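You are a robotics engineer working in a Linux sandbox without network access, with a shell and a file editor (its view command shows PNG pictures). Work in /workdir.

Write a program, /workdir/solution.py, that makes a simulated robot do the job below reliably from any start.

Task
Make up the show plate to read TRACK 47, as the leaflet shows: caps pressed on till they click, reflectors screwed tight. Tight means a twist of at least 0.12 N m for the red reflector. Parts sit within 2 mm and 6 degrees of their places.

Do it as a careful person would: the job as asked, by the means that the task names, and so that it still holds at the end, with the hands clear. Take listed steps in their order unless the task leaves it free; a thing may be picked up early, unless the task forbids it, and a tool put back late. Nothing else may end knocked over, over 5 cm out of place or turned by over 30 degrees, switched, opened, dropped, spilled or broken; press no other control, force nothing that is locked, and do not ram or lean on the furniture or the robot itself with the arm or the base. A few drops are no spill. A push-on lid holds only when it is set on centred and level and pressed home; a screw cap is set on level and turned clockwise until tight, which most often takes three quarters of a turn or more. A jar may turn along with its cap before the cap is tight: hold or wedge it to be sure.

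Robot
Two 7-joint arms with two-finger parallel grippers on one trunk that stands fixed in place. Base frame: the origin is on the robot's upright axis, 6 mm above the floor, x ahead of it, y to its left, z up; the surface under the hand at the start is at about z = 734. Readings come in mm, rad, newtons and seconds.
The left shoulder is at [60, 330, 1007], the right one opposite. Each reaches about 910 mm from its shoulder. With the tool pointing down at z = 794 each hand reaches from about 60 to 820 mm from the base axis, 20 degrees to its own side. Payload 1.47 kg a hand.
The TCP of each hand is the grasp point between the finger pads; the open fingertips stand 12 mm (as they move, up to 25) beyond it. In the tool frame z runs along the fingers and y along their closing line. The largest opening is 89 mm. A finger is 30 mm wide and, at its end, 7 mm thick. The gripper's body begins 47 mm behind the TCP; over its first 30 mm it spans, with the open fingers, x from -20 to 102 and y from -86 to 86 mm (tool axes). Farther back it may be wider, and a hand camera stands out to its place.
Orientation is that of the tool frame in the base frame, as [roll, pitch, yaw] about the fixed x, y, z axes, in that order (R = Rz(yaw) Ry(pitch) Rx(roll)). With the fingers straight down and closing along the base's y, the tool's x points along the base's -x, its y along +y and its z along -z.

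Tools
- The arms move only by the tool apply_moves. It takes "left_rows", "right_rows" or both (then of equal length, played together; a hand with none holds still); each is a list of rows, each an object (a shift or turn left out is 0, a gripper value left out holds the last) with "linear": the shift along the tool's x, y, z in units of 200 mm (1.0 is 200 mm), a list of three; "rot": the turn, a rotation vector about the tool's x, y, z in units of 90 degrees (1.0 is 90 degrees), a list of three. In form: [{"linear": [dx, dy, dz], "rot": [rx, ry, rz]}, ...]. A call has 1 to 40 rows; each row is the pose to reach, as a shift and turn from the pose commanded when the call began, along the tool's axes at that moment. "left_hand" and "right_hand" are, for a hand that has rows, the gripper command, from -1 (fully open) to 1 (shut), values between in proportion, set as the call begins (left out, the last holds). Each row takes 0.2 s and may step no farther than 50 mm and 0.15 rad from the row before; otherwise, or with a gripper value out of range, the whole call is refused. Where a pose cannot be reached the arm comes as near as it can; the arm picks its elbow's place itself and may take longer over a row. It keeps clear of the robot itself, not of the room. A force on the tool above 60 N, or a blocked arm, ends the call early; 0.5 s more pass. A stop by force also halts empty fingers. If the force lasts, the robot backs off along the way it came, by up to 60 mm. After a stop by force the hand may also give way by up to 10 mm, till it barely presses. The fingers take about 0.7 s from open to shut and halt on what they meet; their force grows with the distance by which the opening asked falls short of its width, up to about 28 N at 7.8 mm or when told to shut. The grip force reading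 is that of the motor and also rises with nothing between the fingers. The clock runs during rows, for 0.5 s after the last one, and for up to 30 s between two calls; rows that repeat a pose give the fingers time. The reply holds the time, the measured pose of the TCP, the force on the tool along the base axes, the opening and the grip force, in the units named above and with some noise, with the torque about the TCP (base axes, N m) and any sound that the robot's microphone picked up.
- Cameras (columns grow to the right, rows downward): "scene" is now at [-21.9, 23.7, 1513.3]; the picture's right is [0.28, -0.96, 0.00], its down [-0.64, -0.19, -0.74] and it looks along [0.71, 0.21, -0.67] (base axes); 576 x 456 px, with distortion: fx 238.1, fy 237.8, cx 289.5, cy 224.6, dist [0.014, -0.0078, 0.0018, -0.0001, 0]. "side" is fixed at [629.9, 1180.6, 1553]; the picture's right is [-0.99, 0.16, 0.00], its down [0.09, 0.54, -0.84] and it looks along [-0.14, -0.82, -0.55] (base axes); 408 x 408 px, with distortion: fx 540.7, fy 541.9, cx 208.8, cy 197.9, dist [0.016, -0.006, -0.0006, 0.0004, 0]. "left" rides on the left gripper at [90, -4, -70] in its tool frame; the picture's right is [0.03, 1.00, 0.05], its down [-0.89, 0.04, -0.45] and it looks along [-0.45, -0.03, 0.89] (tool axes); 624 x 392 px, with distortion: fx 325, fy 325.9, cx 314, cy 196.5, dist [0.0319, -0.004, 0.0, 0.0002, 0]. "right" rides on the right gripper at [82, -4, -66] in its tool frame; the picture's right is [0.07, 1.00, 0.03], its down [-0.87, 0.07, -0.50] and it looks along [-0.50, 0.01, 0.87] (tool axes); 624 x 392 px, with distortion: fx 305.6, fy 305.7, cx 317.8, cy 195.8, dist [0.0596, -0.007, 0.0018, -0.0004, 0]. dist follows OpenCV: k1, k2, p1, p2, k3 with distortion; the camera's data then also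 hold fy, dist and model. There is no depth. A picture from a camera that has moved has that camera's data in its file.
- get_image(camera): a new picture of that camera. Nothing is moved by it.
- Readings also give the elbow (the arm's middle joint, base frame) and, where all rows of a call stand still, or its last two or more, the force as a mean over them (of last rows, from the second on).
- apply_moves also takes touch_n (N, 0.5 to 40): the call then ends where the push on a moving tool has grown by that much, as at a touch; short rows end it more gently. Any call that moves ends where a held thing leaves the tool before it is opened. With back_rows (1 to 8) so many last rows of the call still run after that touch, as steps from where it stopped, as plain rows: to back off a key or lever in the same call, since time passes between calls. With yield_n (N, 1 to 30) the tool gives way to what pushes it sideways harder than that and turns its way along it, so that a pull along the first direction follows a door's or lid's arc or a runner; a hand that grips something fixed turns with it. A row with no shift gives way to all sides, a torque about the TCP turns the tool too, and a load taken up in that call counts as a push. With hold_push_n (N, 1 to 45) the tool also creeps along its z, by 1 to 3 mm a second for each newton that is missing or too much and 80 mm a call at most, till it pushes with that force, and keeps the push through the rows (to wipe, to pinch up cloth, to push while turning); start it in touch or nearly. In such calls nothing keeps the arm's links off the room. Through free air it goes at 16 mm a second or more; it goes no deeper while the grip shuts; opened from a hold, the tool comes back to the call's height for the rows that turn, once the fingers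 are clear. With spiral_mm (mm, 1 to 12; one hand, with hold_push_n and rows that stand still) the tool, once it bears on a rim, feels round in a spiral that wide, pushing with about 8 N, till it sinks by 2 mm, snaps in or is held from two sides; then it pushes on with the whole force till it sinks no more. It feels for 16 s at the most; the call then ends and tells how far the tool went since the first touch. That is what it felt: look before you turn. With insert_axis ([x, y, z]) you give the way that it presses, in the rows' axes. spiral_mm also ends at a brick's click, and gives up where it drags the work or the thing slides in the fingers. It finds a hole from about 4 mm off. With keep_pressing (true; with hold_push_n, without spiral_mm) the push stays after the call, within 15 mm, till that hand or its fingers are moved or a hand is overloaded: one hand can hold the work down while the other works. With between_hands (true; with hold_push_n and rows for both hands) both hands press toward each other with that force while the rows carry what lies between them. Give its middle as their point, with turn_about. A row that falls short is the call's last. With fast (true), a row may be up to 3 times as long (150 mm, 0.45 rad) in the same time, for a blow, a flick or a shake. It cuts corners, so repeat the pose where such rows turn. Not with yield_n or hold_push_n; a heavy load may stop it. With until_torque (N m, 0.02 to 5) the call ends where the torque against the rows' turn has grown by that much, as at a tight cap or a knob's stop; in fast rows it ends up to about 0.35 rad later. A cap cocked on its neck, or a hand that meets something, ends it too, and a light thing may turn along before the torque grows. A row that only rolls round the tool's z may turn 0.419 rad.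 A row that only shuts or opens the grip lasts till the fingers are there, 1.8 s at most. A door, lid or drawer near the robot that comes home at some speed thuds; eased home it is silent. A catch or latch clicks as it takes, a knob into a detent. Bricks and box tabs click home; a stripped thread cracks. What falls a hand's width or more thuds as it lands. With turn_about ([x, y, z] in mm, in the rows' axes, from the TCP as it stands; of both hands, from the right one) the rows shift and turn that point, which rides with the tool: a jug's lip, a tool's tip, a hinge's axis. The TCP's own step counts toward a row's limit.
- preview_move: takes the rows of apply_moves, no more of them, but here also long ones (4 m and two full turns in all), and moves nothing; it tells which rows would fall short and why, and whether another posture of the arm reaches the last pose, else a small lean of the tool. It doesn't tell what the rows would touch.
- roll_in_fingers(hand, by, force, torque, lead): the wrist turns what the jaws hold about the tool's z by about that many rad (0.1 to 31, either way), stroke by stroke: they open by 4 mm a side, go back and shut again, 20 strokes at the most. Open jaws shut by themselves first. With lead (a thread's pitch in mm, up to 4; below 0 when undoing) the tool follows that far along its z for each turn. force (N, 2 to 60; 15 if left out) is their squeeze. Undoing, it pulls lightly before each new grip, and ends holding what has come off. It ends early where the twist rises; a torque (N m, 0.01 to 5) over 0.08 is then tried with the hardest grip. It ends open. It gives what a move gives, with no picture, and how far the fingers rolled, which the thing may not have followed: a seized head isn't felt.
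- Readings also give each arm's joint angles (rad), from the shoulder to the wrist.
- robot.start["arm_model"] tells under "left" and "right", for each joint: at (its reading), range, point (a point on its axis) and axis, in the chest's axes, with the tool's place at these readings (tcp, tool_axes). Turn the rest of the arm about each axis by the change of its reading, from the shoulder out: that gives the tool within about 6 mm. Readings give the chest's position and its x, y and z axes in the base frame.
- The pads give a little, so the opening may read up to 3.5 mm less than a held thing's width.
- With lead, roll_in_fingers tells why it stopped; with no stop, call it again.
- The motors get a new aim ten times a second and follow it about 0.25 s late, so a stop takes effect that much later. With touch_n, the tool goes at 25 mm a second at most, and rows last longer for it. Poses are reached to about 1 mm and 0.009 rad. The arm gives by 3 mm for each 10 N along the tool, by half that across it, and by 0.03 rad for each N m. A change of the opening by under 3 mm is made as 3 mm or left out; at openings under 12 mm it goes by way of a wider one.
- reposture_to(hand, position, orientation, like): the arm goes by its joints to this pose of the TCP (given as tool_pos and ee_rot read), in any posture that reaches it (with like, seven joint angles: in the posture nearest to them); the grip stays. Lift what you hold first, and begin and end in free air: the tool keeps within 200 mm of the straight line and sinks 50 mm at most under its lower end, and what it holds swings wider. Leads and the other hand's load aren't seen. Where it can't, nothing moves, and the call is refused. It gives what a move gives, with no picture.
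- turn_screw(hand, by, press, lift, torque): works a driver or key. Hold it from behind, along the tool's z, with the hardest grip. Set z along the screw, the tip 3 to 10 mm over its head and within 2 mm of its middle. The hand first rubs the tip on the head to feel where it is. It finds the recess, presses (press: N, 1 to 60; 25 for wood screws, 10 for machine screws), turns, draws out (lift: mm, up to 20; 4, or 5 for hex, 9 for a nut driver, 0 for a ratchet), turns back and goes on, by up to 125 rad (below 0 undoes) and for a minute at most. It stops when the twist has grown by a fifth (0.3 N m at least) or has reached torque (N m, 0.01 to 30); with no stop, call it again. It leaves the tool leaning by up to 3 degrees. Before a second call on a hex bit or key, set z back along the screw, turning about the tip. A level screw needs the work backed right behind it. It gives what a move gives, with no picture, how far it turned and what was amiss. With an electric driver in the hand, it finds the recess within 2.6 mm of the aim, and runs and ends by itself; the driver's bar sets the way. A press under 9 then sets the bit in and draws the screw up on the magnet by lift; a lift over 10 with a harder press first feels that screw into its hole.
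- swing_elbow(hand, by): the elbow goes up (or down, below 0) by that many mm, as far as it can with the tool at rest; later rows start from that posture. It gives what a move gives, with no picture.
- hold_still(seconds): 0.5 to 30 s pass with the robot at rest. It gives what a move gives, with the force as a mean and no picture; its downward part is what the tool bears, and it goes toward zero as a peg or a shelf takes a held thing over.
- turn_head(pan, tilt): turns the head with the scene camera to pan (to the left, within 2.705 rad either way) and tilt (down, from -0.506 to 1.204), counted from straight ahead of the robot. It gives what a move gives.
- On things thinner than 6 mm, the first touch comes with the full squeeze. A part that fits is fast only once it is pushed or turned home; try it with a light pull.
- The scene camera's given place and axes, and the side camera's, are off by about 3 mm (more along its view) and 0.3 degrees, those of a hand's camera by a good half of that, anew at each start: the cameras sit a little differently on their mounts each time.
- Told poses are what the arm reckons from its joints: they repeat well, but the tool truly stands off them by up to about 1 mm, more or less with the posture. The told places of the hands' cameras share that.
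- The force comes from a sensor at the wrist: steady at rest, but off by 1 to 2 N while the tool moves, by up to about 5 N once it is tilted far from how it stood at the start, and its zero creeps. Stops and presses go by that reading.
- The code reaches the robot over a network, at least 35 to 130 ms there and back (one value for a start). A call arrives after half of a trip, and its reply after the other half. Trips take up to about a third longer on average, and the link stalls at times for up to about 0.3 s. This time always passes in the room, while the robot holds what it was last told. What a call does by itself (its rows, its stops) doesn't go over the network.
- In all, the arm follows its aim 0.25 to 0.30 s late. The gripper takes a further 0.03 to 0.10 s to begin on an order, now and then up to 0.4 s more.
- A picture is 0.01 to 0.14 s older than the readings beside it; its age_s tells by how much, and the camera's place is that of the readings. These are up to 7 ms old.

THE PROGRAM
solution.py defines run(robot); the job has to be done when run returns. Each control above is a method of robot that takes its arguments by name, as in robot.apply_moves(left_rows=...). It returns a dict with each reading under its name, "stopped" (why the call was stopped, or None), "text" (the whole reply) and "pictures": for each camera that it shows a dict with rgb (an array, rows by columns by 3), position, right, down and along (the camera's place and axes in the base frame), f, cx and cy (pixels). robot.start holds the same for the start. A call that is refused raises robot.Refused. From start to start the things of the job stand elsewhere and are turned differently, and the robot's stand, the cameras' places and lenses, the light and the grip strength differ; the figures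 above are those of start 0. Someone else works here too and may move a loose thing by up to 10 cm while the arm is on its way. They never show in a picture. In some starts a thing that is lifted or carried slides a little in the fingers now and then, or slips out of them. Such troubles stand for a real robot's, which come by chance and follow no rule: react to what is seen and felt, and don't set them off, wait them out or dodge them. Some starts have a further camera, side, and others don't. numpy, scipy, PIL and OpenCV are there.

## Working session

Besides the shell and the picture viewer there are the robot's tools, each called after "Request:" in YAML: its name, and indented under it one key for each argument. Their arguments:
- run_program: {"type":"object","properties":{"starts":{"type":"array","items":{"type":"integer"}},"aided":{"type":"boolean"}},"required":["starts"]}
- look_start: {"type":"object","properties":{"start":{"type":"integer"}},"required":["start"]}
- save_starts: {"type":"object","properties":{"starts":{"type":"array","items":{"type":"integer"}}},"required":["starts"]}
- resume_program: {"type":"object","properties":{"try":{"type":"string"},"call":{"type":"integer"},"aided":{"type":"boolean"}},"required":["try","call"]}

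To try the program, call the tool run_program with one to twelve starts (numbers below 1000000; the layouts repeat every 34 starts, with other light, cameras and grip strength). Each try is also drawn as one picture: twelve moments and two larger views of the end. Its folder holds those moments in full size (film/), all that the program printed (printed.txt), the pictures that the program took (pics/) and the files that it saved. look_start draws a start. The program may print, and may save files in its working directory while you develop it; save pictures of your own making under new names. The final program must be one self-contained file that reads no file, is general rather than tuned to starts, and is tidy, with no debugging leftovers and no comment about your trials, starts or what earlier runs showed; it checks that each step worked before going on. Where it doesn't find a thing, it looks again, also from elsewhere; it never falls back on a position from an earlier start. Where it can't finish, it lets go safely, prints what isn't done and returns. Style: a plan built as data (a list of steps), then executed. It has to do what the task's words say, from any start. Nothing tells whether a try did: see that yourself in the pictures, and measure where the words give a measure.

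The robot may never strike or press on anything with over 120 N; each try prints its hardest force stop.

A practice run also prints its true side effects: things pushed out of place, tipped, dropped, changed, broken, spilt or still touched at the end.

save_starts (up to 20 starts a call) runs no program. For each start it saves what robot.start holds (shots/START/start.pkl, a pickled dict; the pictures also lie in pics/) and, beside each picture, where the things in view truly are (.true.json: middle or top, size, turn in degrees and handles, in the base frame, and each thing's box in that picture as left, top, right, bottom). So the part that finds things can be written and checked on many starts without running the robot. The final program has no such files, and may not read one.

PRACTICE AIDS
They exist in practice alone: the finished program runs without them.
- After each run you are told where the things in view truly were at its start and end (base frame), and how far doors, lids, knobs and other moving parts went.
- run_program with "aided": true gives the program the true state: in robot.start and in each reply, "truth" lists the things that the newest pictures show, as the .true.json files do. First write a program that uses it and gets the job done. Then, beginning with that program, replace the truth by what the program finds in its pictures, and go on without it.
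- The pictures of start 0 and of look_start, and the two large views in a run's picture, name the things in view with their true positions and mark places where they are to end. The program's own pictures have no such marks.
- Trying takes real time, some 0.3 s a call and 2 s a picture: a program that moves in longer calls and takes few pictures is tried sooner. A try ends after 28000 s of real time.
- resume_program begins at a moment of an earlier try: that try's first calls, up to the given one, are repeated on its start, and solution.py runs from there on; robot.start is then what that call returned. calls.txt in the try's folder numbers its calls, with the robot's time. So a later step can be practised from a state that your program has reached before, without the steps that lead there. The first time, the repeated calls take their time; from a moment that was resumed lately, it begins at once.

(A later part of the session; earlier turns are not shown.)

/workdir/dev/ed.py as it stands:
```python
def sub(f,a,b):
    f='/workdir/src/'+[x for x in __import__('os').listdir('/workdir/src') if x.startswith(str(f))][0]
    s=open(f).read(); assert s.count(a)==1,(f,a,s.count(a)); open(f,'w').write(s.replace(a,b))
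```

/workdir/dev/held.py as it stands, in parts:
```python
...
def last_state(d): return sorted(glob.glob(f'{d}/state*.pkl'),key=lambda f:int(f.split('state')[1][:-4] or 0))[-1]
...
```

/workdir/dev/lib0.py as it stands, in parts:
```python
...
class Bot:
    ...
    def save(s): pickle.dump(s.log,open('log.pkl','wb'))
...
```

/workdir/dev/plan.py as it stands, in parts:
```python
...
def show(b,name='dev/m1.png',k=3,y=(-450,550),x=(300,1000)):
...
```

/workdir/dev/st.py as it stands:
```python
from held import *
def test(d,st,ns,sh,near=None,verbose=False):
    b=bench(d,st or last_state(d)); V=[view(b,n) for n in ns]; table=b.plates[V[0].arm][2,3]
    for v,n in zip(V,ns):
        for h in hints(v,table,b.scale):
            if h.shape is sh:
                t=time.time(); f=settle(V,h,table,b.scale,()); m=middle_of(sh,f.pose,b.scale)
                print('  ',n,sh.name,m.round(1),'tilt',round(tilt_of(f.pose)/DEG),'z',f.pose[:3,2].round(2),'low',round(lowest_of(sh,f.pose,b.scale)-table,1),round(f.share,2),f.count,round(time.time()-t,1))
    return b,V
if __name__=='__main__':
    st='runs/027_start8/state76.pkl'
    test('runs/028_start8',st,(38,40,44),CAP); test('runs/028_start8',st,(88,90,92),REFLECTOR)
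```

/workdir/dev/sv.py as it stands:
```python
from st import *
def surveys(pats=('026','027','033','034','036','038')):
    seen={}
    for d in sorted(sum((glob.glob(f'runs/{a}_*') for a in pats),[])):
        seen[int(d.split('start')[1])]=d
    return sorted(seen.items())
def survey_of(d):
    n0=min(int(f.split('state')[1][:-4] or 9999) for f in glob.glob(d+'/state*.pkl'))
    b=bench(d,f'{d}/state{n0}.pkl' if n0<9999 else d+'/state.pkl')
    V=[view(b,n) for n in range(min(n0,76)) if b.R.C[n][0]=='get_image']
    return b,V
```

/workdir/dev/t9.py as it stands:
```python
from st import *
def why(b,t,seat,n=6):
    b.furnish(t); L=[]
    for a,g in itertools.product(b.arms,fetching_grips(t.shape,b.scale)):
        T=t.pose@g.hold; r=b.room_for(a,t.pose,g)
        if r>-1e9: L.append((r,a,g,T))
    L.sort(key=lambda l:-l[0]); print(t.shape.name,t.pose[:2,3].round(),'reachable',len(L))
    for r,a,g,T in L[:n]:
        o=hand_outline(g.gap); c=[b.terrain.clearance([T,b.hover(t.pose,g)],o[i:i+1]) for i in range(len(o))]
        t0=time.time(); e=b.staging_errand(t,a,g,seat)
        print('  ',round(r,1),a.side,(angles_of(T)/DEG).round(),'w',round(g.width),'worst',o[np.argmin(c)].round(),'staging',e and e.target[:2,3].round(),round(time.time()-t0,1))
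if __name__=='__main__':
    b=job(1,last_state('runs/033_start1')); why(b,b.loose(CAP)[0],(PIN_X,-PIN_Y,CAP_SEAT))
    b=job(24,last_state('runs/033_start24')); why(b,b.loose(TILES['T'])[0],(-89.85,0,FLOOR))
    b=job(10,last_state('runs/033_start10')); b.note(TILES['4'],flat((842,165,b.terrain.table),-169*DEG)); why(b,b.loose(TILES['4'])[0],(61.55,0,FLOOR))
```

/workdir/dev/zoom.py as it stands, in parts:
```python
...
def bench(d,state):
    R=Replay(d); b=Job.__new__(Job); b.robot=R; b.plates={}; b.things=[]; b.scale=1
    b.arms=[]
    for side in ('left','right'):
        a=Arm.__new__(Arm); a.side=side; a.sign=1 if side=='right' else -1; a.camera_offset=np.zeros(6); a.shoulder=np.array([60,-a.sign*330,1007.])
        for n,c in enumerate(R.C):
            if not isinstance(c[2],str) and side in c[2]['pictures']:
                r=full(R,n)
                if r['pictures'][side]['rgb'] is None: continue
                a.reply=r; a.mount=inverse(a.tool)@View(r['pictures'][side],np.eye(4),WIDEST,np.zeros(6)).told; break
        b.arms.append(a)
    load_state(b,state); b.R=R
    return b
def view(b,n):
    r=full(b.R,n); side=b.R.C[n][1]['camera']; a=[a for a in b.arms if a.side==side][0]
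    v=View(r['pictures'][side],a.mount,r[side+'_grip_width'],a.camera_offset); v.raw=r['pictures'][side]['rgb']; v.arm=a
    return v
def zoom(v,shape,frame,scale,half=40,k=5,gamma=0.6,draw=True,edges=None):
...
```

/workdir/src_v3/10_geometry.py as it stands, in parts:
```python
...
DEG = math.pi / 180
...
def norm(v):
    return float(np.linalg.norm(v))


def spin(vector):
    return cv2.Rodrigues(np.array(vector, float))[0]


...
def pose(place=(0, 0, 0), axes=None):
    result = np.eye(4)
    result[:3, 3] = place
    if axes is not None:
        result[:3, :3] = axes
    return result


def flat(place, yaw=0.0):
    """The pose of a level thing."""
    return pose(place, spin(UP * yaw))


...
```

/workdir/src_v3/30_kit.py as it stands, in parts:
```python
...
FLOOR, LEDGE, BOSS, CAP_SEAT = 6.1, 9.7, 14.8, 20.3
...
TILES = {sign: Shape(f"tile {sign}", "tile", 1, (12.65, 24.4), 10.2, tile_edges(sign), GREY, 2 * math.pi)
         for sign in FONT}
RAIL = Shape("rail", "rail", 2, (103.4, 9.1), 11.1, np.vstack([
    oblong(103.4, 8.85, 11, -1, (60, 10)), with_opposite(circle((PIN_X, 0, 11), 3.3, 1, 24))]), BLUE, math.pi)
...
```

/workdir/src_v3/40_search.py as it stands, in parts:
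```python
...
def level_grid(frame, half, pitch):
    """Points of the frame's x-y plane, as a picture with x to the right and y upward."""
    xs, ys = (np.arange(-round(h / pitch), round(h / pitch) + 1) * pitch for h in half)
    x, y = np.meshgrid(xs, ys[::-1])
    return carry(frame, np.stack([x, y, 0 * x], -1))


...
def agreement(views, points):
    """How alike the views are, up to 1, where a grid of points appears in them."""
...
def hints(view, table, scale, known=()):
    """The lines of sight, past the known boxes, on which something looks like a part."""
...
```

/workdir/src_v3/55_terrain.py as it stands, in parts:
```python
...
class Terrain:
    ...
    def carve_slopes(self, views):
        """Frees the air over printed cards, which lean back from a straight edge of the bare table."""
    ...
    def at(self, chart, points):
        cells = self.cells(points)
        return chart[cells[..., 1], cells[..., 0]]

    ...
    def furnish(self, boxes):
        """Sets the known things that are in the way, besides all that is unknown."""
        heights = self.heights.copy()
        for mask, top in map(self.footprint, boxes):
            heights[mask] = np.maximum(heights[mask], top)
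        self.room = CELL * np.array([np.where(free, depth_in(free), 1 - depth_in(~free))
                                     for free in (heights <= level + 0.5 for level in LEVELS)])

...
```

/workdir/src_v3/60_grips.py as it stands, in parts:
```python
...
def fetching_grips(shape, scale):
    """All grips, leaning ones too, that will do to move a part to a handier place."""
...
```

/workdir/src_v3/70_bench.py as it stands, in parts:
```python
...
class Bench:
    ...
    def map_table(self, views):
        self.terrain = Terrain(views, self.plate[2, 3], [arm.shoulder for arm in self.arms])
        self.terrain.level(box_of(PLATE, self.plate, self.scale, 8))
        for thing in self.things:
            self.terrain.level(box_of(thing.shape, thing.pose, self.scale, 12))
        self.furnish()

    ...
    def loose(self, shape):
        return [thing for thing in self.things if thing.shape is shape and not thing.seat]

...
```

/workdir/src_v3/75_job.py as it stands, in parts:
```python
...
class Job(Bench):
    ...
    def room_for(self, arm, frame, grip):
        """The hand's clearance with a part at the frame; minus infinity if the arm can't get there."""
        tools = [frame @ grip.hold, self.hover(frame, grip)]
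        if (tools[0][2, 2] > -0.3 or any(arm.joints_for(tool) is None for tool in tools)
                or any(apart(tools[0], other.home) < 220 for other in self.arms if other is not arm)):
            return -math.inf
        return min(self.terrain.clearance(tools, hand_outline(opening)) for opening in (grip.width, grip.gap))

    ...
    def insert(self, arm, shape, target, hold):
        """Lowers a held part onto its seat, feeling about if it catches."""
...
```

```bash
cd /workdir; grep -q "a.shoulder=" dev/zoom.py || sed -i "s/a.camera_offset=np.zeros(6)$/a.camera_offset=np.zeros(6); a.shoulder=np.array([60,-a.sign*330,1007.])/" dev/zoom.py; grep -c "a.shoulder=" dev/zoom.py
(OMP_NUM_THREADS=1 python dev/t15.py 0 > /tmp/a0.txt 2>&1 &  OMP_NUM_THREADS=1 python dev/t15.py 1 > /tmp/a1.txt 2>&1; wait); sort -n /tmp/a0.txt /tmp/a1.txt | cut -c1-260
```

```text
1
0 (791,-6 h156 (55, -10) 0.86/0.15 n6*) (786,200 h50 (65, 5) 0.74/0.22 n4*) (905,430 h93 (85, 0) 0.73/0.27 n2*) (806,472 h41 (60, -5) 0.95/0.50 n3*) (712,474 h46 (35, -5) 0.73/0.47 n3) (654,555 h82 (35, 20) 0.79/0.44 n2)
1 (618,-500 h278 (60, -10) 0.94/0.59 n3*) (797,-150 h66 (55, -10) 0.79/0.19 n4*) (791,72 h156 (65, 10) 0.84/0.18 n6*) (1008,324 h48 (70, -10) 0.53/0.15 n2) (798,434 h41 (60, 5) 0.98/0.57 n3*) (598,566 h38 (35, 20) 0.54/0.24 n3) (520,699 h87 (40, 20) 0.82/0.53 
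3 (644,-528 h310 (80, -5) 0.85/0.39 n2*) (786,-54 h199 (60, -5) 0.87/0.13 n5*) (978,297 h78 (85, 0) 0.69/0.16 n2*) (773,573 h195 (65, 5) 0.88/0.10 n2*) (626,633 h45 (35, 20) 0.86/0.34 n3*)
4 (846,-148 h209 (60, -5) 0.84/0.18 n4*) (860,314 h53 (60, -5) 0.86/0.34 n3*) (770,334 h45 (35, 20) 0.57/0.27 n5) (786,502 h62 (35, 10) 0.61/0.28 n5) (712,590 h86 (55, -10) 0.72/0.06 n2*) (564,740 h71 (70, 0) 0.71/0.02 n2*)
5 (460,-508 h194 (35, -10) 0.90/0.40 n2*) (800,8 h209 (65, 5) 0.85/0.13 n5*) (904,236 h92 (80, 5) 0.51/0.01 n2) (797,440 h62 (60, -5) 0.92/0.31 n4*) (712,447 h38 (35, 20) 0.74/0.43 n3) (658,538 h68 (35, 15) 0.72/0.44 n2) (713,614 h57 (45, 15) 0.88/0.36 n2*) (6
6 (869,15 h177 (60, 0) 0.89/0.16 n4*) (964,396 h83 (85, -5) 0.56/0.07 n2) (875,452 h59 (60, -5) 0.93/0.42 n2*)
7 (824,106 h200 (55, -5) 0.84/0.25 n5*) (894,478 h92 (85, -5) 0.60/0.02 n2) (791,519 h52 (60, 0) 0.92/0.36 n3*) (755,540 h38 (35, 20) 0.53/0.17 n3) (694,504 h38 (35, 10) 0.63/0.21 n2) (460,549 h40 (70, 20) 0.59/0.24 n2)
8 (740,-500 h234 (35, -5) 0.73/0.36 n2*) (776,-124 h62 (55, -10) 0.82/0.11 n4*) (780,92 h155 (60, 0) 0.93/0.10 n5*) (806,424 h38 (60, 0) 0.98/0.29 n2*) (725,435 h48 (35, 15) 0.71/0.45 n3) (588,558 h37 (75, 0) 0.92/0.59 n2) (540,554 h44 (80, 20) 0.88/0.55 n2)
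9 (832,-62 h203 (60, -5) 0.74/0.13 n6*) (809,366 h49 (60, 0) 0.78/0.27 n4*) (496,630 h181 (60, 20) 0.76/0.30 n2*)
10 (946,-342 h102 (80, 15) 0.63/0.18 n3) (827,-88 h206 (60, 0) 0.92/0.19 n6*) (828,327 h57 (60, 0) 0.93/0.13 n2*) (744,339 h40 (35, 20) 0.51/0.25 n5) (764,510 h54 (35, 15) 0.60/0.18 n3)
11 (830,-88 h215 (65, 5) 0.88/0.04 n3*) (864,318 h36 (55, -5) 0.86/0.52 n3) (594,664 h146 (85, 10) 0.55/0.22 n3)
12 (641,-555 h364 (80, 0) 0.91/0.50 n3*) (821,-40 h210 (65, 5) 0.84/0.07 n3*) (788,392 h47 (60, 5) 0.98/0.19 n3*)
13 (833,68 h212 (60, 0) 0.80/0.24 n5*) (911,446 h99 (85, -5) 0.56/0.00 n2) (802,494 h54 (55, -5) 0.84/0.49 n4*) (719,502 h39 (35, 20) 0.68/0.29 n2*) (641,608 h41 (55, 15) 0.54/0.28 n3)
14 (803,0 h186 (65, 0) 0.85/0.14 n6*) (821,426 h54 (60, -5) 0.89/0.35 n4*) (720,614 h42 (35, 20) 0.82/0.25 n2*) (666,636 h42 (50, 20) 0.90/0.50 n2*) (521,510 h39 (65, 0) 0.63/0.22 n2)
15 (893,-394 h64 (75, 15) 0.55/-0.01 n2) (776,-150 h201 (60, 0) 0.95/0.11 n4*) (773,478 h200 (60, 5) 0.95/0.21 n4*) (706,669 h89 (70, 20) 0.54/0.12 n3) (694,326 h41 (35, 20) 0.56/0.25 n5) (480,658 h152 (75, 15) 0.57/0.27 n3)
16 (614,-606 h283 (85, -10) 0.87/0.26 n2*) (834,-110 h197 (60, -5) 0.93/0.19 n4*) (886,324 h63 (60, -5) 0.89/0.33 n2*)
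17 (644,-548 h286 (70, 5) 0.90/0.51 n2*) (833,9 h181 (60, 0) 0.85/0.19 n5*) (800,382 h72 (60, 0) 0.91/0.26 n3*) (716,408 h42 (35, 20) 0.74/0.43 n4) (713,572 h45 (60, 20) 0.88/0.28 n2*)
18 (785,-39 h135 (60, 0) 0.87/0.12 n5*) (791,166 h71 (55, -10) 0.81/0.24 n3*) (894,402 h98 (85, -5) 0.64/0.09 n2) (797,460 h50 (60, 0) 0.95/0.37 n4*) (712,456 h44 (35, 20) 0.70/0.42 n3) (653,548 h74 (35, 10) 0.78/0.49 n2)
19 (671,-580 h289 (85, 0) 0.95/0.57 n2*) (971,-552 h58 (55, 0) 0.93/0.68 n2) (812,-120 h187 (60, 0) 0.91/0.13 n4*) (872,350 h77 (60, 0) 0.95/0.38 n2*)
20 (479,704 h107 (50, 20) 0.62/0.26 n2) (154,-129 h592 (55, -5) 0.77/0.17 n2*) (216,26 h215 (35, 5) 0.75/0.41 n3) (234,-412 h83 (35, 10) 0.56/0.15 n2) (586,-537 h338 (85, -5) 0.86/0.29 n3*) (790,-46 h209 (65, 5) 0.91/0.18 n6*) (780,388 h47 (60, -5) 0.88/0.41 n
21 (772,30 h193 (60, 0) 0.90/0.03 n5*) (1004,321 h69 (75, 0) 0.79/0.37 n2*) (911,398 h96 (85, -5) 0.68/0.07 n2*) (815,459 h54 (60, 0) 0.92/0.52 n3*) (707,434 h37 (35, 15) 0.56/0.27 n4)
22 (810,-132 h220 (60, -5) 0.91/0.11 n4*) (936,81 h101 (85, -5) 0.72/0.04 n2*) (936,234 h77 (85, -10) 0.59/-0.08 n2) (860,279 h39 (60, -5) 0.84/0.31 n4*)
23 (652,-582 h356 (80, -10) 0.85/0.28 n2*) (851,-98 h227 (55, -10) 0.87/0.20 n4*) (876,314 h47 (60, 5) 0.79/0.34 n2*)
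24 (774,-182 h200 (60, 0) 0.93/0.06 n5*) (818,478 h209 (60, 5) 0.94/0.68 n2) (756,654 h81 (80, -10) 0.69/0.02 n2*) (737,538 h39 (35, 20) 0.54/0.04 n3) (695,642 h75 (35, 10) 0.58/0.28 n2) (534,669 h141 (60, -10) 0.73/-0.06 n2*)
25 (842,-51 h218 (65, 5) 0.86/0.11 n6*) (1016,286 h47 (75, -5) 0.82/0.25 n2*) (804,357 h38 (60, 0) 0.86/0.37 n4*) (725,364 h45 (35, -5) 0.62/0.37 n5)
26 (628,-568 h327 (80, 0) 0.75/0.49 n2) (839,-27 h196 (60, -5) 0.89/0.22 n4*) (808,410 h65 (60, 0) 0.87/0.33 n4*)
27 (814,-142 h161 (60, 0) 0.94/0.15 n5*) (836,52 h36 (65, 0) 0.78/0.16 n5*) (810,476 h62 (35, 10) 0.63/0.30 n5) (882,572 h95 (55, -5) 0.95/0.62 n3) (737,624 h112 (50, -10) 0.72/0.13 n2*) (604,664 h146 (45, 5) 0.63/0.29 n3)
28 (484,578 h167 (35, 10) 0.64/0.29 n3) (848,-290 h62 (60, -10) 0.84/0.16 n4*) (827,-87 h138 (60, -5) 0.87/0.22 n6*) (926,232 h69 (85, 0) 0.60/0.07 n3) (790,432 h196 (60, 0) 0.96/0.41 n3*) (726,578 h59 (60, 20) 0.65/0.20 n2*)
29 (653,-536 h333 (70, 0) 0.94/0.56 n2*) (806,-165 h93 (60, 0) 0.67/0.23 n4*) (806,62 h134 (60, 0) 0.85/0.25 n5*) (820,375 h48 (60, -5) 0.89/0.31 n4*) (736,402 h40 (35, 20) 0.62/0.33 n5) (659,513 h35 (35, 20) 0.50/0.09 n3) (623,508 h56 (35, 20) 0.53/0.08 n3) (
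30 (584,-454 h231 (85, 0) 0.90/0.61 n3) (851,-50 h47 (60, -5) 0.87/0.11 n4*) (832,188 h107 (65, 10) 0.87/0.40 n3*) (906,474 h92 (85, -5) 0.80/0.00 n2*) (719,500 h46 (35, 15) 0.65/0.34 n2) (618,578 h64 (70, 20) 0.59/0.12 n2) (533,586 h45 (85, 20) 0.80/0.48 n2) 
31 (820,-84 h48 (50, -10) 0.78/0.30 n4*) (815,82 h119 (60, -5) 0.74/0.12 n4*) (911,396 h93 (85, 0) 0.62/0.02 n2) (810,447 h52 (60, 0) 0.80/0.37 n4*) (719,624 h64 (55, 20) 0.90/0.17 n2*)
32 (1020,-460 h95 (85, -10) 0.93/0.40 n2*) (809,-189 h84 (60, -5) 0.62/0.31 n4) (812,52 h104 (60, 0) 0.76/0.19 n6*) (828,378 h57 (65, 0) 0.90/0.22 n3*) (742,387 h44 (35, 20) 0.68/0.43 n4) (532,634 h152 (40, 20) 0.67/0.35 n2)
33 (568,-576 h279 (45, -10) 0.91/0.30 n3*) (857,-106 h185 (65, 5) 0.89/0.14 n2*) (910,342 h54 (60, 0) 0.95/0.54 n2*)
```

```bash
cd /workdir && cat dev/ed.py && cat > /tmp/e.py <<'E'
import sys; sys.path.insert(0,'/workdir/dev')
from ed import sub
sub(40,'''    """The frame of a printed face that rises behind the foot's x axis; else None."""''','''    """The frame of a printed face that leans back from the foot's x axis like a propped card; else None."""''')
sub(40,'''    faces = [foot @ pose((0, back, 0), spin((rise * DEG, 0, 0))) @ pose((0, 70, 0))
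             for rise in range(35, 86, 5) for back in range(-10, 21, 5)]
    merits = [agreement(views, level_grid(face, (min(half, 180), 60), 4)) for face in faces]
    return faces[np.argmax(merits)] if max(merits) > max(0.65, np.median(merits) + 0.35) else None
''','''    faces = {(rise, back): foot @ pose((0, back, 0), spin((rise * DEG, 0, 0))) @ pose((0, 70, 0))
             for rise in range(35, 86, 5) for back in range(-10, 21, 5)}
    merits = [agreement(views, level_grid(face, (min(half, 180), 60), 4)) for face in faces.values()]
    rise, back = list(faces)[np.argmax(merits)]
    clear = max(merits) > max(0.6, np.median(merits) + 0.25)
    return faces[rise, back] if clear and 55 <= rise <= 70 and back < 15 else None
''')
sub(55,'''if half > 70 else None''','''if half > 35 and self.at(self.inland, foot[:3, 3]) > 12 else None''')
E
python /tmp/e.py; cat > dev/t14.py <<'E'
from t9 import *
from sv import *
d='runs/038_start32'
b0,V=survey_of(d); b0.map_table(V); b0.terrain.carve_slopes(V)
b=job(32,last_state(d)); b.terrain.heights=b0.terrain.heights
t=b.loose(TILES['C'])[0]; why(b,t,(-4.95,0,FLOOR),8)
show(b,k=3,y=(-450,700),x=(350,1090))
E
python dev/t14.py
```

```text
def sub(f,a,b):
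    f='/workdir/src/'+[x for x in __import__('os').listdir('/workdir/src') if x.startswith(str(f))][0]
    s=open(f).read(); assert s.count(a)==1,(f,a,s.count(a)); open(f,'w').write(s.replace(a,b))
tile C [875. 261.] reachable 38
   -2.8 left [147. -32. -11.] w 25 worst [-22. -58. -40.   7.] staging [505. 128.] 0.0
   -2.8 left [-33.  32.  11.] w 25 worst [ 22.  58. -40.   7.] staging [505. 128.] 0.0
   -4.0 left [147. -24. -11.] w 25 worst [-22. -58. -40.   7.] staging [503. -47.] 0.0
   -4.0 left [-33.  24.  11.] w 25 worst [ 11.  58. -40.   7.] staging [503. -47.] 0.0
   -7.0 left [147. -32. -11.] w 25 worst [-22. -58. -40.   7.] staging [505. 128.] 0.0
   -7.0 left [-33.  32.  11.] w 25 worst [ 22.  58. -40.   7.] staging [505. 128.] 0.0
   -7.0 left [147. -32. -11.] w 25 worst [-11. -58. -40.   7.] staging [505. 128.] 0.0
   -7.0 left [-33.  32.  11.] w 25 worst [ 11.  58. -40.   7.] staging [505. 128.] 0.0
```

```bash
cd /workdir && cat > dev/t16.py <<'E'
from sv import *
for s,d in surveys():
    if s%2!=int(sys.argv[1]): continue
    f=f'/tmp/h{s}.npy'
    n0=min(int(f.split('state')[1][:-4] or 9999) for f in glob.glob(d+'/state*.pkl'))
    b=job(s,f'{d}/state{n0}.pkl' if n0<9999 else d+'/state.pkl')
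    if not os.path.exists(f):
        b0,V=survey_of(d); b0.map_table(V); b0.terrain.carve_slopes(V); np.save(f,b0.terrain.heights)
    b.terrain.heights=np.load(f); out=[]
    for t in b.things:
        if t.seat or t.shape is RAIL: continue
        p0=t.pose.copy(); b.furnish(t); R=[]
        G=sorted(fetching_grips(t.shape,b.scale),key=lambda g:g.cost)
        for a in (range(0,180,15) if t.shape.period else [0]):
            P=flat(p0[:3,3],a*DEG); best=-999
            for g,arm in itertools.product(G,b.arms):
                best=max(best,b.room_for(arm,P,g))
                if best>2: break
            R.append(int(round(min(best,2))))
        if min(R)<0: out.append(f"{t.shape.name} {p0[:2,3].round()} {R}")
    if out: print(s,*out,sep='\n   ',flush=True)
E
time (OMP_NUM_THREADS=1 python dev/t16.py 0 > /tmp/a0.txt 2>&1 &  OMP_NUM_THREADS=1 python dev/t16.py 1 > /tmp/a1.txt 2>&1; wait); cat /tmp/a0.txt /tmp/a1.txt | cut -c1-200
```

```text
10
   tile 4 [854. 220.] [1, 2, 2, -4, 2, 2, 2, 2, 2, 2, 2, -8]
14
   cap [693. 456.] [-12]
22
   tile 4 [862. 141.] [-5, -10, -12, 2, 2, 2, 2, 2, 0, -11, 2, 2]
24
   tile T [849.  68.] [-22, -34, 2, 2, 2, 0, -7, -16, -28, -1, -5, -14]
30
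   tile 1 [831.  42.] [1, -2, -8, -6, -7, -3, 1, -2, -11, -11, -11, -5]
32
   tile C [875. 261.] [-7, 2, 2, -13, -1, 2, 2, 2, 2, 2, -35, -17]
11
   tile A [857. 186.] [2, -1, -5, 2, 2, 2, 2, 2, 2, 2, 2, 2]
17
   tile 1 [ 852. -217.] [-13, -7, -2, 0, 2, 2, 2, 2, 2, 2, -3, -2]
19
   tile A [832. 246.] [2, 2, 2, 2, 2, 2, 2, 2, 2, 2, 2, -9]
25
   tile T [871. 251.] [-4, -10, -18, -24, 2, 2, 2, 2, 2, -6, -51, -11]
   tile A [973. 468.] [-999, -999, -999, -999, -999, -999, -999, -999, -999, -999, -999, -999]
33
   tile R [830. 275.] [-12, -4, 2, 2, -12, 0, 2, 2, 2, 2, 2, 2]
real	1m31.867s
user	2m56.513s
sys	0m1.201s
```

```bash
cd /workdir; sed -n 150,261p src/50_arm.py; sed -n 1,40p src/30_kit.py | cut -c1-150 | grep -v '^    "' 
```

```text
        """Joint angles for a tool pose with the elbow about upright, from the innermost outward."""
        upright = self.joints_for(tool, slack=True)
        if upright is None:
            return []
        swing = np.linalg.svd(self.kinematics(upright)[0])[2][-1]
        return sorted((upright + swing * amount for amount in (-0.5, -0.25, 0, 0.25, 0.5)),
                      key=lambda joints: -self.sign * self.kinematics(joints)[1][1])

    def tidy_rows(self, joints, poses):
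        """How many of the poses the arm can follow before its elbow strays outward or far inward."""
        for count, (start, end) in enumerate(zip([self.aim] + poses, poses)):
            step = np.r_[(end - start)[:3, 3] / 1000, spin_of(end[:3, :3] @ start[:3, :3].T)]
            joints = joints + np.linalg.pinv(self.kinematics(joints)[0]) @ step
            bound = min(self.sign * self.shoulder[1], self.sign * (0.7 * self.shoulder[1] + 0.3 * end[1, 3]))
            if (self.sign * self.kinematics(joints)[1][1] < bound - 12 or abs(joints[2]) > 0.7
                    or abs(joints[6]) > self.model["range"][6, 1] - 0.03):
                return count
        return len(poses)

    def reposture(self, goal, ahead=()):
        """Goes to a pose in free air by the joints, into the best posture for the poses ahead."""
        postures = self.postures(goal)
        if postures:
            with contextlib.suppress(self.robot.Refused):
                self.call("reposture_to", goal, hand=self.side, position=goal[:3, 3].tolist(),
                          orientation=Rotation.from_matrix(goal[:3, :3]).as_euler("xyz").tolist(),
                          like=max(postures, key=lambda joints: self.tidy_rows(joints, list(ahead))).tolist())

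    def follow(self, poses, opening=None, **options):
        """Plays the poses as rows; tells whether the tool got to the last one."""
        if opening is not None:
            options[f"{self.side}_hand"] = float(np.clip(1 - 2 * opening / WIDEST, -1, 1))
        for first in range(0, len(poses), 40):
            batch = poses[first:first + 40]
            options[f"{self.side}_rows"] = [
                {"linear": (step[:3, 3] / 200).tolist(), "rot": (spin_of(step[:3, :3]) / (90 * DEG)).tolist()}
                for step in inverse(self.aim) @ np.array(batch)]
            if not self.call("apply_moves", batch[-1], **options):
                return False
        return True

    def cruise(self, poses, opening=None, **options):
        """Follows a long way in stretches; the elbow drifts on the way, so it is brought back in."""
        while poses:
            if self.adrift or self.tidy_rows(self.joints, poses[:4]) < len(poses[:4]):
                self.reposture(self.aim, poses)
            count = max(3, self.tidy_rows(self.joints, poses))
            if not self.follow(poses[:count], opening, **options):
                raise Trouble(f"the {self.side} hand was held up: {self.reply['stopped'] or 'out of reach'}")
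            poses = poses[count:]

    def move(self, goal, pace=30.0, rest=1, **options):
        return self.follow(between(self.aim, goal, pace) + [goal] * rest, **options)

    def feel(self, goal, near, beyond):
        """Sinks to the goal, creeping from near above it, till it bears lightly on something.

        Tells how far above the goal that is.
        """
        idle = self.force[2]
        for depth, pace in [(-near, 5)] + [(beyond, 1)] * 4:
            if self.aim[2, 3] > goal[2, 3] - depth + 1:
                if not self.move(shifted(goal, -UP * depth), pace, rest=int(pace == 1), touch_n=2.5):
                    self.move(shifted(self.aim, -UP * BEARING))
                    if self.force[2] - idle > 1.2:
                        break
        return self.tool[2, 3] - goal[2, 3]

    def ease(self):
        self.move(shifted(self.aim, UP * BEARING), rest=0)

    def set_fingers(self, opening):
        self.held = None
        self.follow([self.aim] * 3, opening)

    def grasp(self, width):
        self.set_fingers(width - 4)
        if abs(self.opening - width) > 2:
            raise Trouble(f"the {self.side} fingers shut to {self.opening:.0f} mm, not {width:.0f}")
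        self.held = self.opening

    def press_till_click(self, limit):
        """Presses down ever harder, giving way sideways, and comes back; tells whether it clicked."""
        start, idle = self.aim, self.force
        for _ in range(30):
            load = self.force - idle
            if self.clicked or load[2] > limit or not self.move(shifted(self.aim, (*0.12 * load[:2], -2.5))):
                break
        self.move(start, 10)
        return self.clicked

    def twist(self, enough):
        """Turns the tool clockwise bit by bit; tells the greatest torque (N m) that it met."""
        idle, most = self.reading("ft_torque")[2], 0.0
        for _ in range(20):
            self.move(self.aim @ flat((0, 0, 0), 0.015))
            most = max(most, self.reading("ft_torque")[2] - idle)
            if most > enough:
                break
        return most

    def screw(self, turns, torque, lead, lowest, opening):
        """Screws down what lies between the fingers and opens them around it; tells whether it met a stop."""
        start, wrist, self.held = self.aim, self.joints[6], None
        height = max(lowest, self.tool[2, 3] - turns * lead)
        self.call("roll_in_fingers", None, hand=self.side, by=2 * math.pi * turns, force=28, torque=torque,
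                  lead=max(0.1, (self.tool[2, 3] - height) / turns))
        stopped = bool(self.reply["stopped"])
        self.set_fingers(opening)
        self.move(self.aim @ flat((0, 0, 0), self.sign * (wrist - self.joints[6]) / 2), rest=0)
        self.move(pose((*self.aim[:2, 3], height), start[:3, :3]))
        return stopped
# ---------------------------------------------------------------- the kit
# A part's frame sits under its middle; the plate's lies on the table, with x the way it reads.
# An edge table has a row per point: place, direction, contrast (+1: brighter to the right of
# the direction, seen from above), from where it shows, and the radius of the rod whose outline it is.

ABOVE, BELOW, FACING, AVERTED = range(4)
TIPPED = 45 * DEG

POCKETS = dict(zip("TRACK47", (-89.85, -61.55, -33.25, -4.95, 23.35, 61.55, 89.85)))
POCKET_HALF = (13.55, 25.5)
PLATE_HALF, JIG_HALF = (135.6, 41.2), (158.0, 54.0)
FLOOR, LEDGE, BOSS, CAP_SEAT = 6.1, 9.7, 14.8, 20.3
PIN_X, PIN_Y, PIN_TOP = 78.15, 31.6, 28.2
STUD_X, STUD_TOP, THREAD_PITCH = 120.1, 19.6, 1.0
TIGHT = 0.12

TILE_BODY, STROKE = 42.6, 2.1
FONT = {
}


def straight(a, b, contrast, count, when=ABOVE, radius=0.0, trim=1.5):
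    a, b = np.array(a, float), np.array(b, float)
    way = (b - a) / norm(b - a)
    return np.array([[*(a + way * s), *way, contrast, when, radius]
                     for s in np.linspace(trim, norm(b - a) - trim, count)])


def circle(middle, radius, contrast, count, when=ABOVE):
    x, y, z = middle
    return np.array([[x + radius * math.cos(a), y + radius * math.sin(a), z,
```

```bash
cd /workdir && W=170 dev/E 038_start30 | tail -42 | cut -c1-170
```

```text
!! TROUBLE the part slipped from the left hand
 >look_about [669. 192. 789.]
 = found []
 >look_about [760. 358. 746.]
 = found []
 >look_about [608. 133. 746.]
 = found []
 >look_about [757. 146. 746.]
 = found [('rail', '[691.96 146.24 746.36] [0. 0. -78.5]')]
 >look_about [595. 293. 746.]
 = found []
 >look_about [744. 305. 746.]
 = found []
 >look_about [621. -26. 746.]
 = found [('rail', '[693.16 138.37 746.38] [0. 0. -78.5]')]
 >look_about [771. -14. 746.]
 = found [('rail', '[691.89 146.25 746.35] [0. 0. -78.5]')]
 >look_about [439. 119. 746.]
 = found []
 >look_about [425. 278. 746.]
 = found []
 >look_about [581. 452. 746.]
 = found []
 >look_about [731. 465. 746.]
 = found []
 >look_about [452. -40. 746.]
 = found []
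 >look_about [412. 438. 746.]
 = found []
 >look_about [635. -186. 746.]
 = found []
 >look_about [784. -173. 746.]
 = found []
 >look_about [465. -200. 746.]
 = found []
 >look_about [648. -345. 746.]
 = found []
 >look_about [797. -333. 746.]
 = found []
 >look_about [479. -359. 746.]
 = found []
 = SLOW choose 24.5
```

```bash
cd /workdir; W=200 dev/E 038_start30 | head -n -41 | tail -14; grep -n "look_about \[669\|look_about \[757" -A22 runs/038_start30/log.txt | grep "pic\|look_about\|settle" | cut -c1-150 | head -16; cat dev/V
```

```text
 settle tile R [523.02 46.56 745.48] [0. 0. 5.] low -0.7 share 0.98/699
 = found [('tile R', '[523.59 46.7 745.65] [-0.1 -0. 4.9]')]
 = take tile R right final [523.59 46.7 745.65] [-0.1 -0. 4.9] grip [0. -0. 0.] [4. 0. 28.] -> [609.07 112.82 752.17] [0. 0.1 -85.2]
 sight9 tile 0.84 [-1.16 -0.08 0.01] [0. 0. 0.2] at [522.4 46.5 746.2]
 gap[touch_table] tile -0.31
 sight1 tile 0.64 [-0.12 -0.01 0.] [0. 0. -0.3] at [522.3 46.5 746.1]
 gap[insert] tile 0.68
 fit[lies_right] tile R share 0.86/233 d [0.05 0.1 -0.07] [0.2 -0.4 0.4] at [609.6 112.7 752.4] s0.9686 
== tile A (-33.25, 0, 6.1) call 190
 = take tile A left final [758.87 357.82 746.38] [0. 0. 23.3] grip [180. -0. 0.] [3. 0. 28.] -> [612. 85.54 752.29] [0. -0. -85.2]
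 sight9 tile 0.71 [0.28 0.19 -0.02] [0. 0. -0.1] at [759.1 358.1 746.4]
 gap[touch_table] tile 0.03
 sight1 tile 0.67 [0.49 -0.06 -0.11] [0. 0. -0.3] at [759.5 358.2 746.2]
!! TROUBLE the part slipped from the left hand
288:  >look_about [669. 192. 789.]
291-   #209 pic
293-   #211 pic
295-   #213 pic
297-  >look_about [760. 358. 746.]
299-   #215 pic
301-   #217 pic
303-   #219 pic
305-  >look_about [608. 133. 746.]
307-   #221 pic
310-   #223 pic
315:  >look_about [757. 146. 746.]
317-   #227 pic
320-   #229 pic
322-   #231 pic
324-  >look_about [595. 293. 746.]
#!/usr/bin/env python3
# V run first last [crop]: montage of pictures by log call number
import sys; sys.path.insert(0,'/workdir/dev')
from replay import *
R=Replay(glob.glob(f'runs/{sys.argv[1]}*')[0]); a,b=int(sys.argv[2]),int(sys.argv[3]); crop=len(sys.argv)>4
ims=[]
for n,f in R.files.items():
    if a<=n<=b:
        im=cv2.imread(f)[::-1,::-1]; im=np.uint8(255*(im/255.)**0.75); im=np.ascontiguousarray(im[0:280,160:470] if crop else im)
        cv2.putText(im,str(n),(4,im.shape[0]-6),0,0.6,(0,255,255),2); ims.append(im)
cv2.imwrite('dev/m1.png',mont(ims,min(len(ims),5 if crop else 3),1.0 if crop else 0.7))
```

```bash
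cd /workdir && cat > dev/t17.py <<'E'
from st import *
d='runs/038_start30'; b=bench(d,last_state(d)); ims=[]
for n in (209,211,213,227,229,231):
    v=view(b,n); table=b.plates[v.arm][2,3]
    print(n,[(h.shape.name,(v.eye+h.sight)[:2].round().tolist(),round(h.merit,2)) for h in hints(v,table,b.scale) if norm((v.eye+h.sight)[:2]-(723,191))<90])
    ims.append(zoom(v,TILES['A'],flat((723,191,table),132*DEG),b.scale,half=70,k=3,draw=False,gamma=0.8))
cv2.imwrite('dev/m1.png',np.vstack([np.hstack(ims[:3]),np.hstack(ims[3:])]))
E
python dev/t17.py
```

```text
209 [('reflector', [673.0, 234.0], 1), ('cap', [702.0, 171.0], 1)]
211 [('rail', [690.0, 157.0], 1), ('rail', [690.0, 156.0], 1), ('reflector', [685.0, 189.0], 1), ('cap', [697.0, 194.0], 1), ('cap', [703.0, 170.0], 1), ('cap', [658.0, 161.0], 1)]
213 [('rail', [690.0, 153.0], 1), ('rail', [690.0, 154.0], 1), ('reflector', [688.0, 176.0], 1), ('reflector', [697.0, 127.0], 1), ('cap', [700.0, 173.0], 1)]
227 [('cap', [701.0, 173.0], 1)]
229 [('rail', [694.0, 146.0], 1), ('rail', [694.0, 146.0], 1), ('cap', [697.0, 192.0], 1), ('cap', [700.0, 173.0], 1), ('cap', [659.0, 157.0], 1)]
231 [('reflector', [693.0, 176.0], 1), ('reflector', [703.0, 106.0], 1), ('cap', [697.0, 193.0], 1), ('cap', [701.0, 172.0], 1)]
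```

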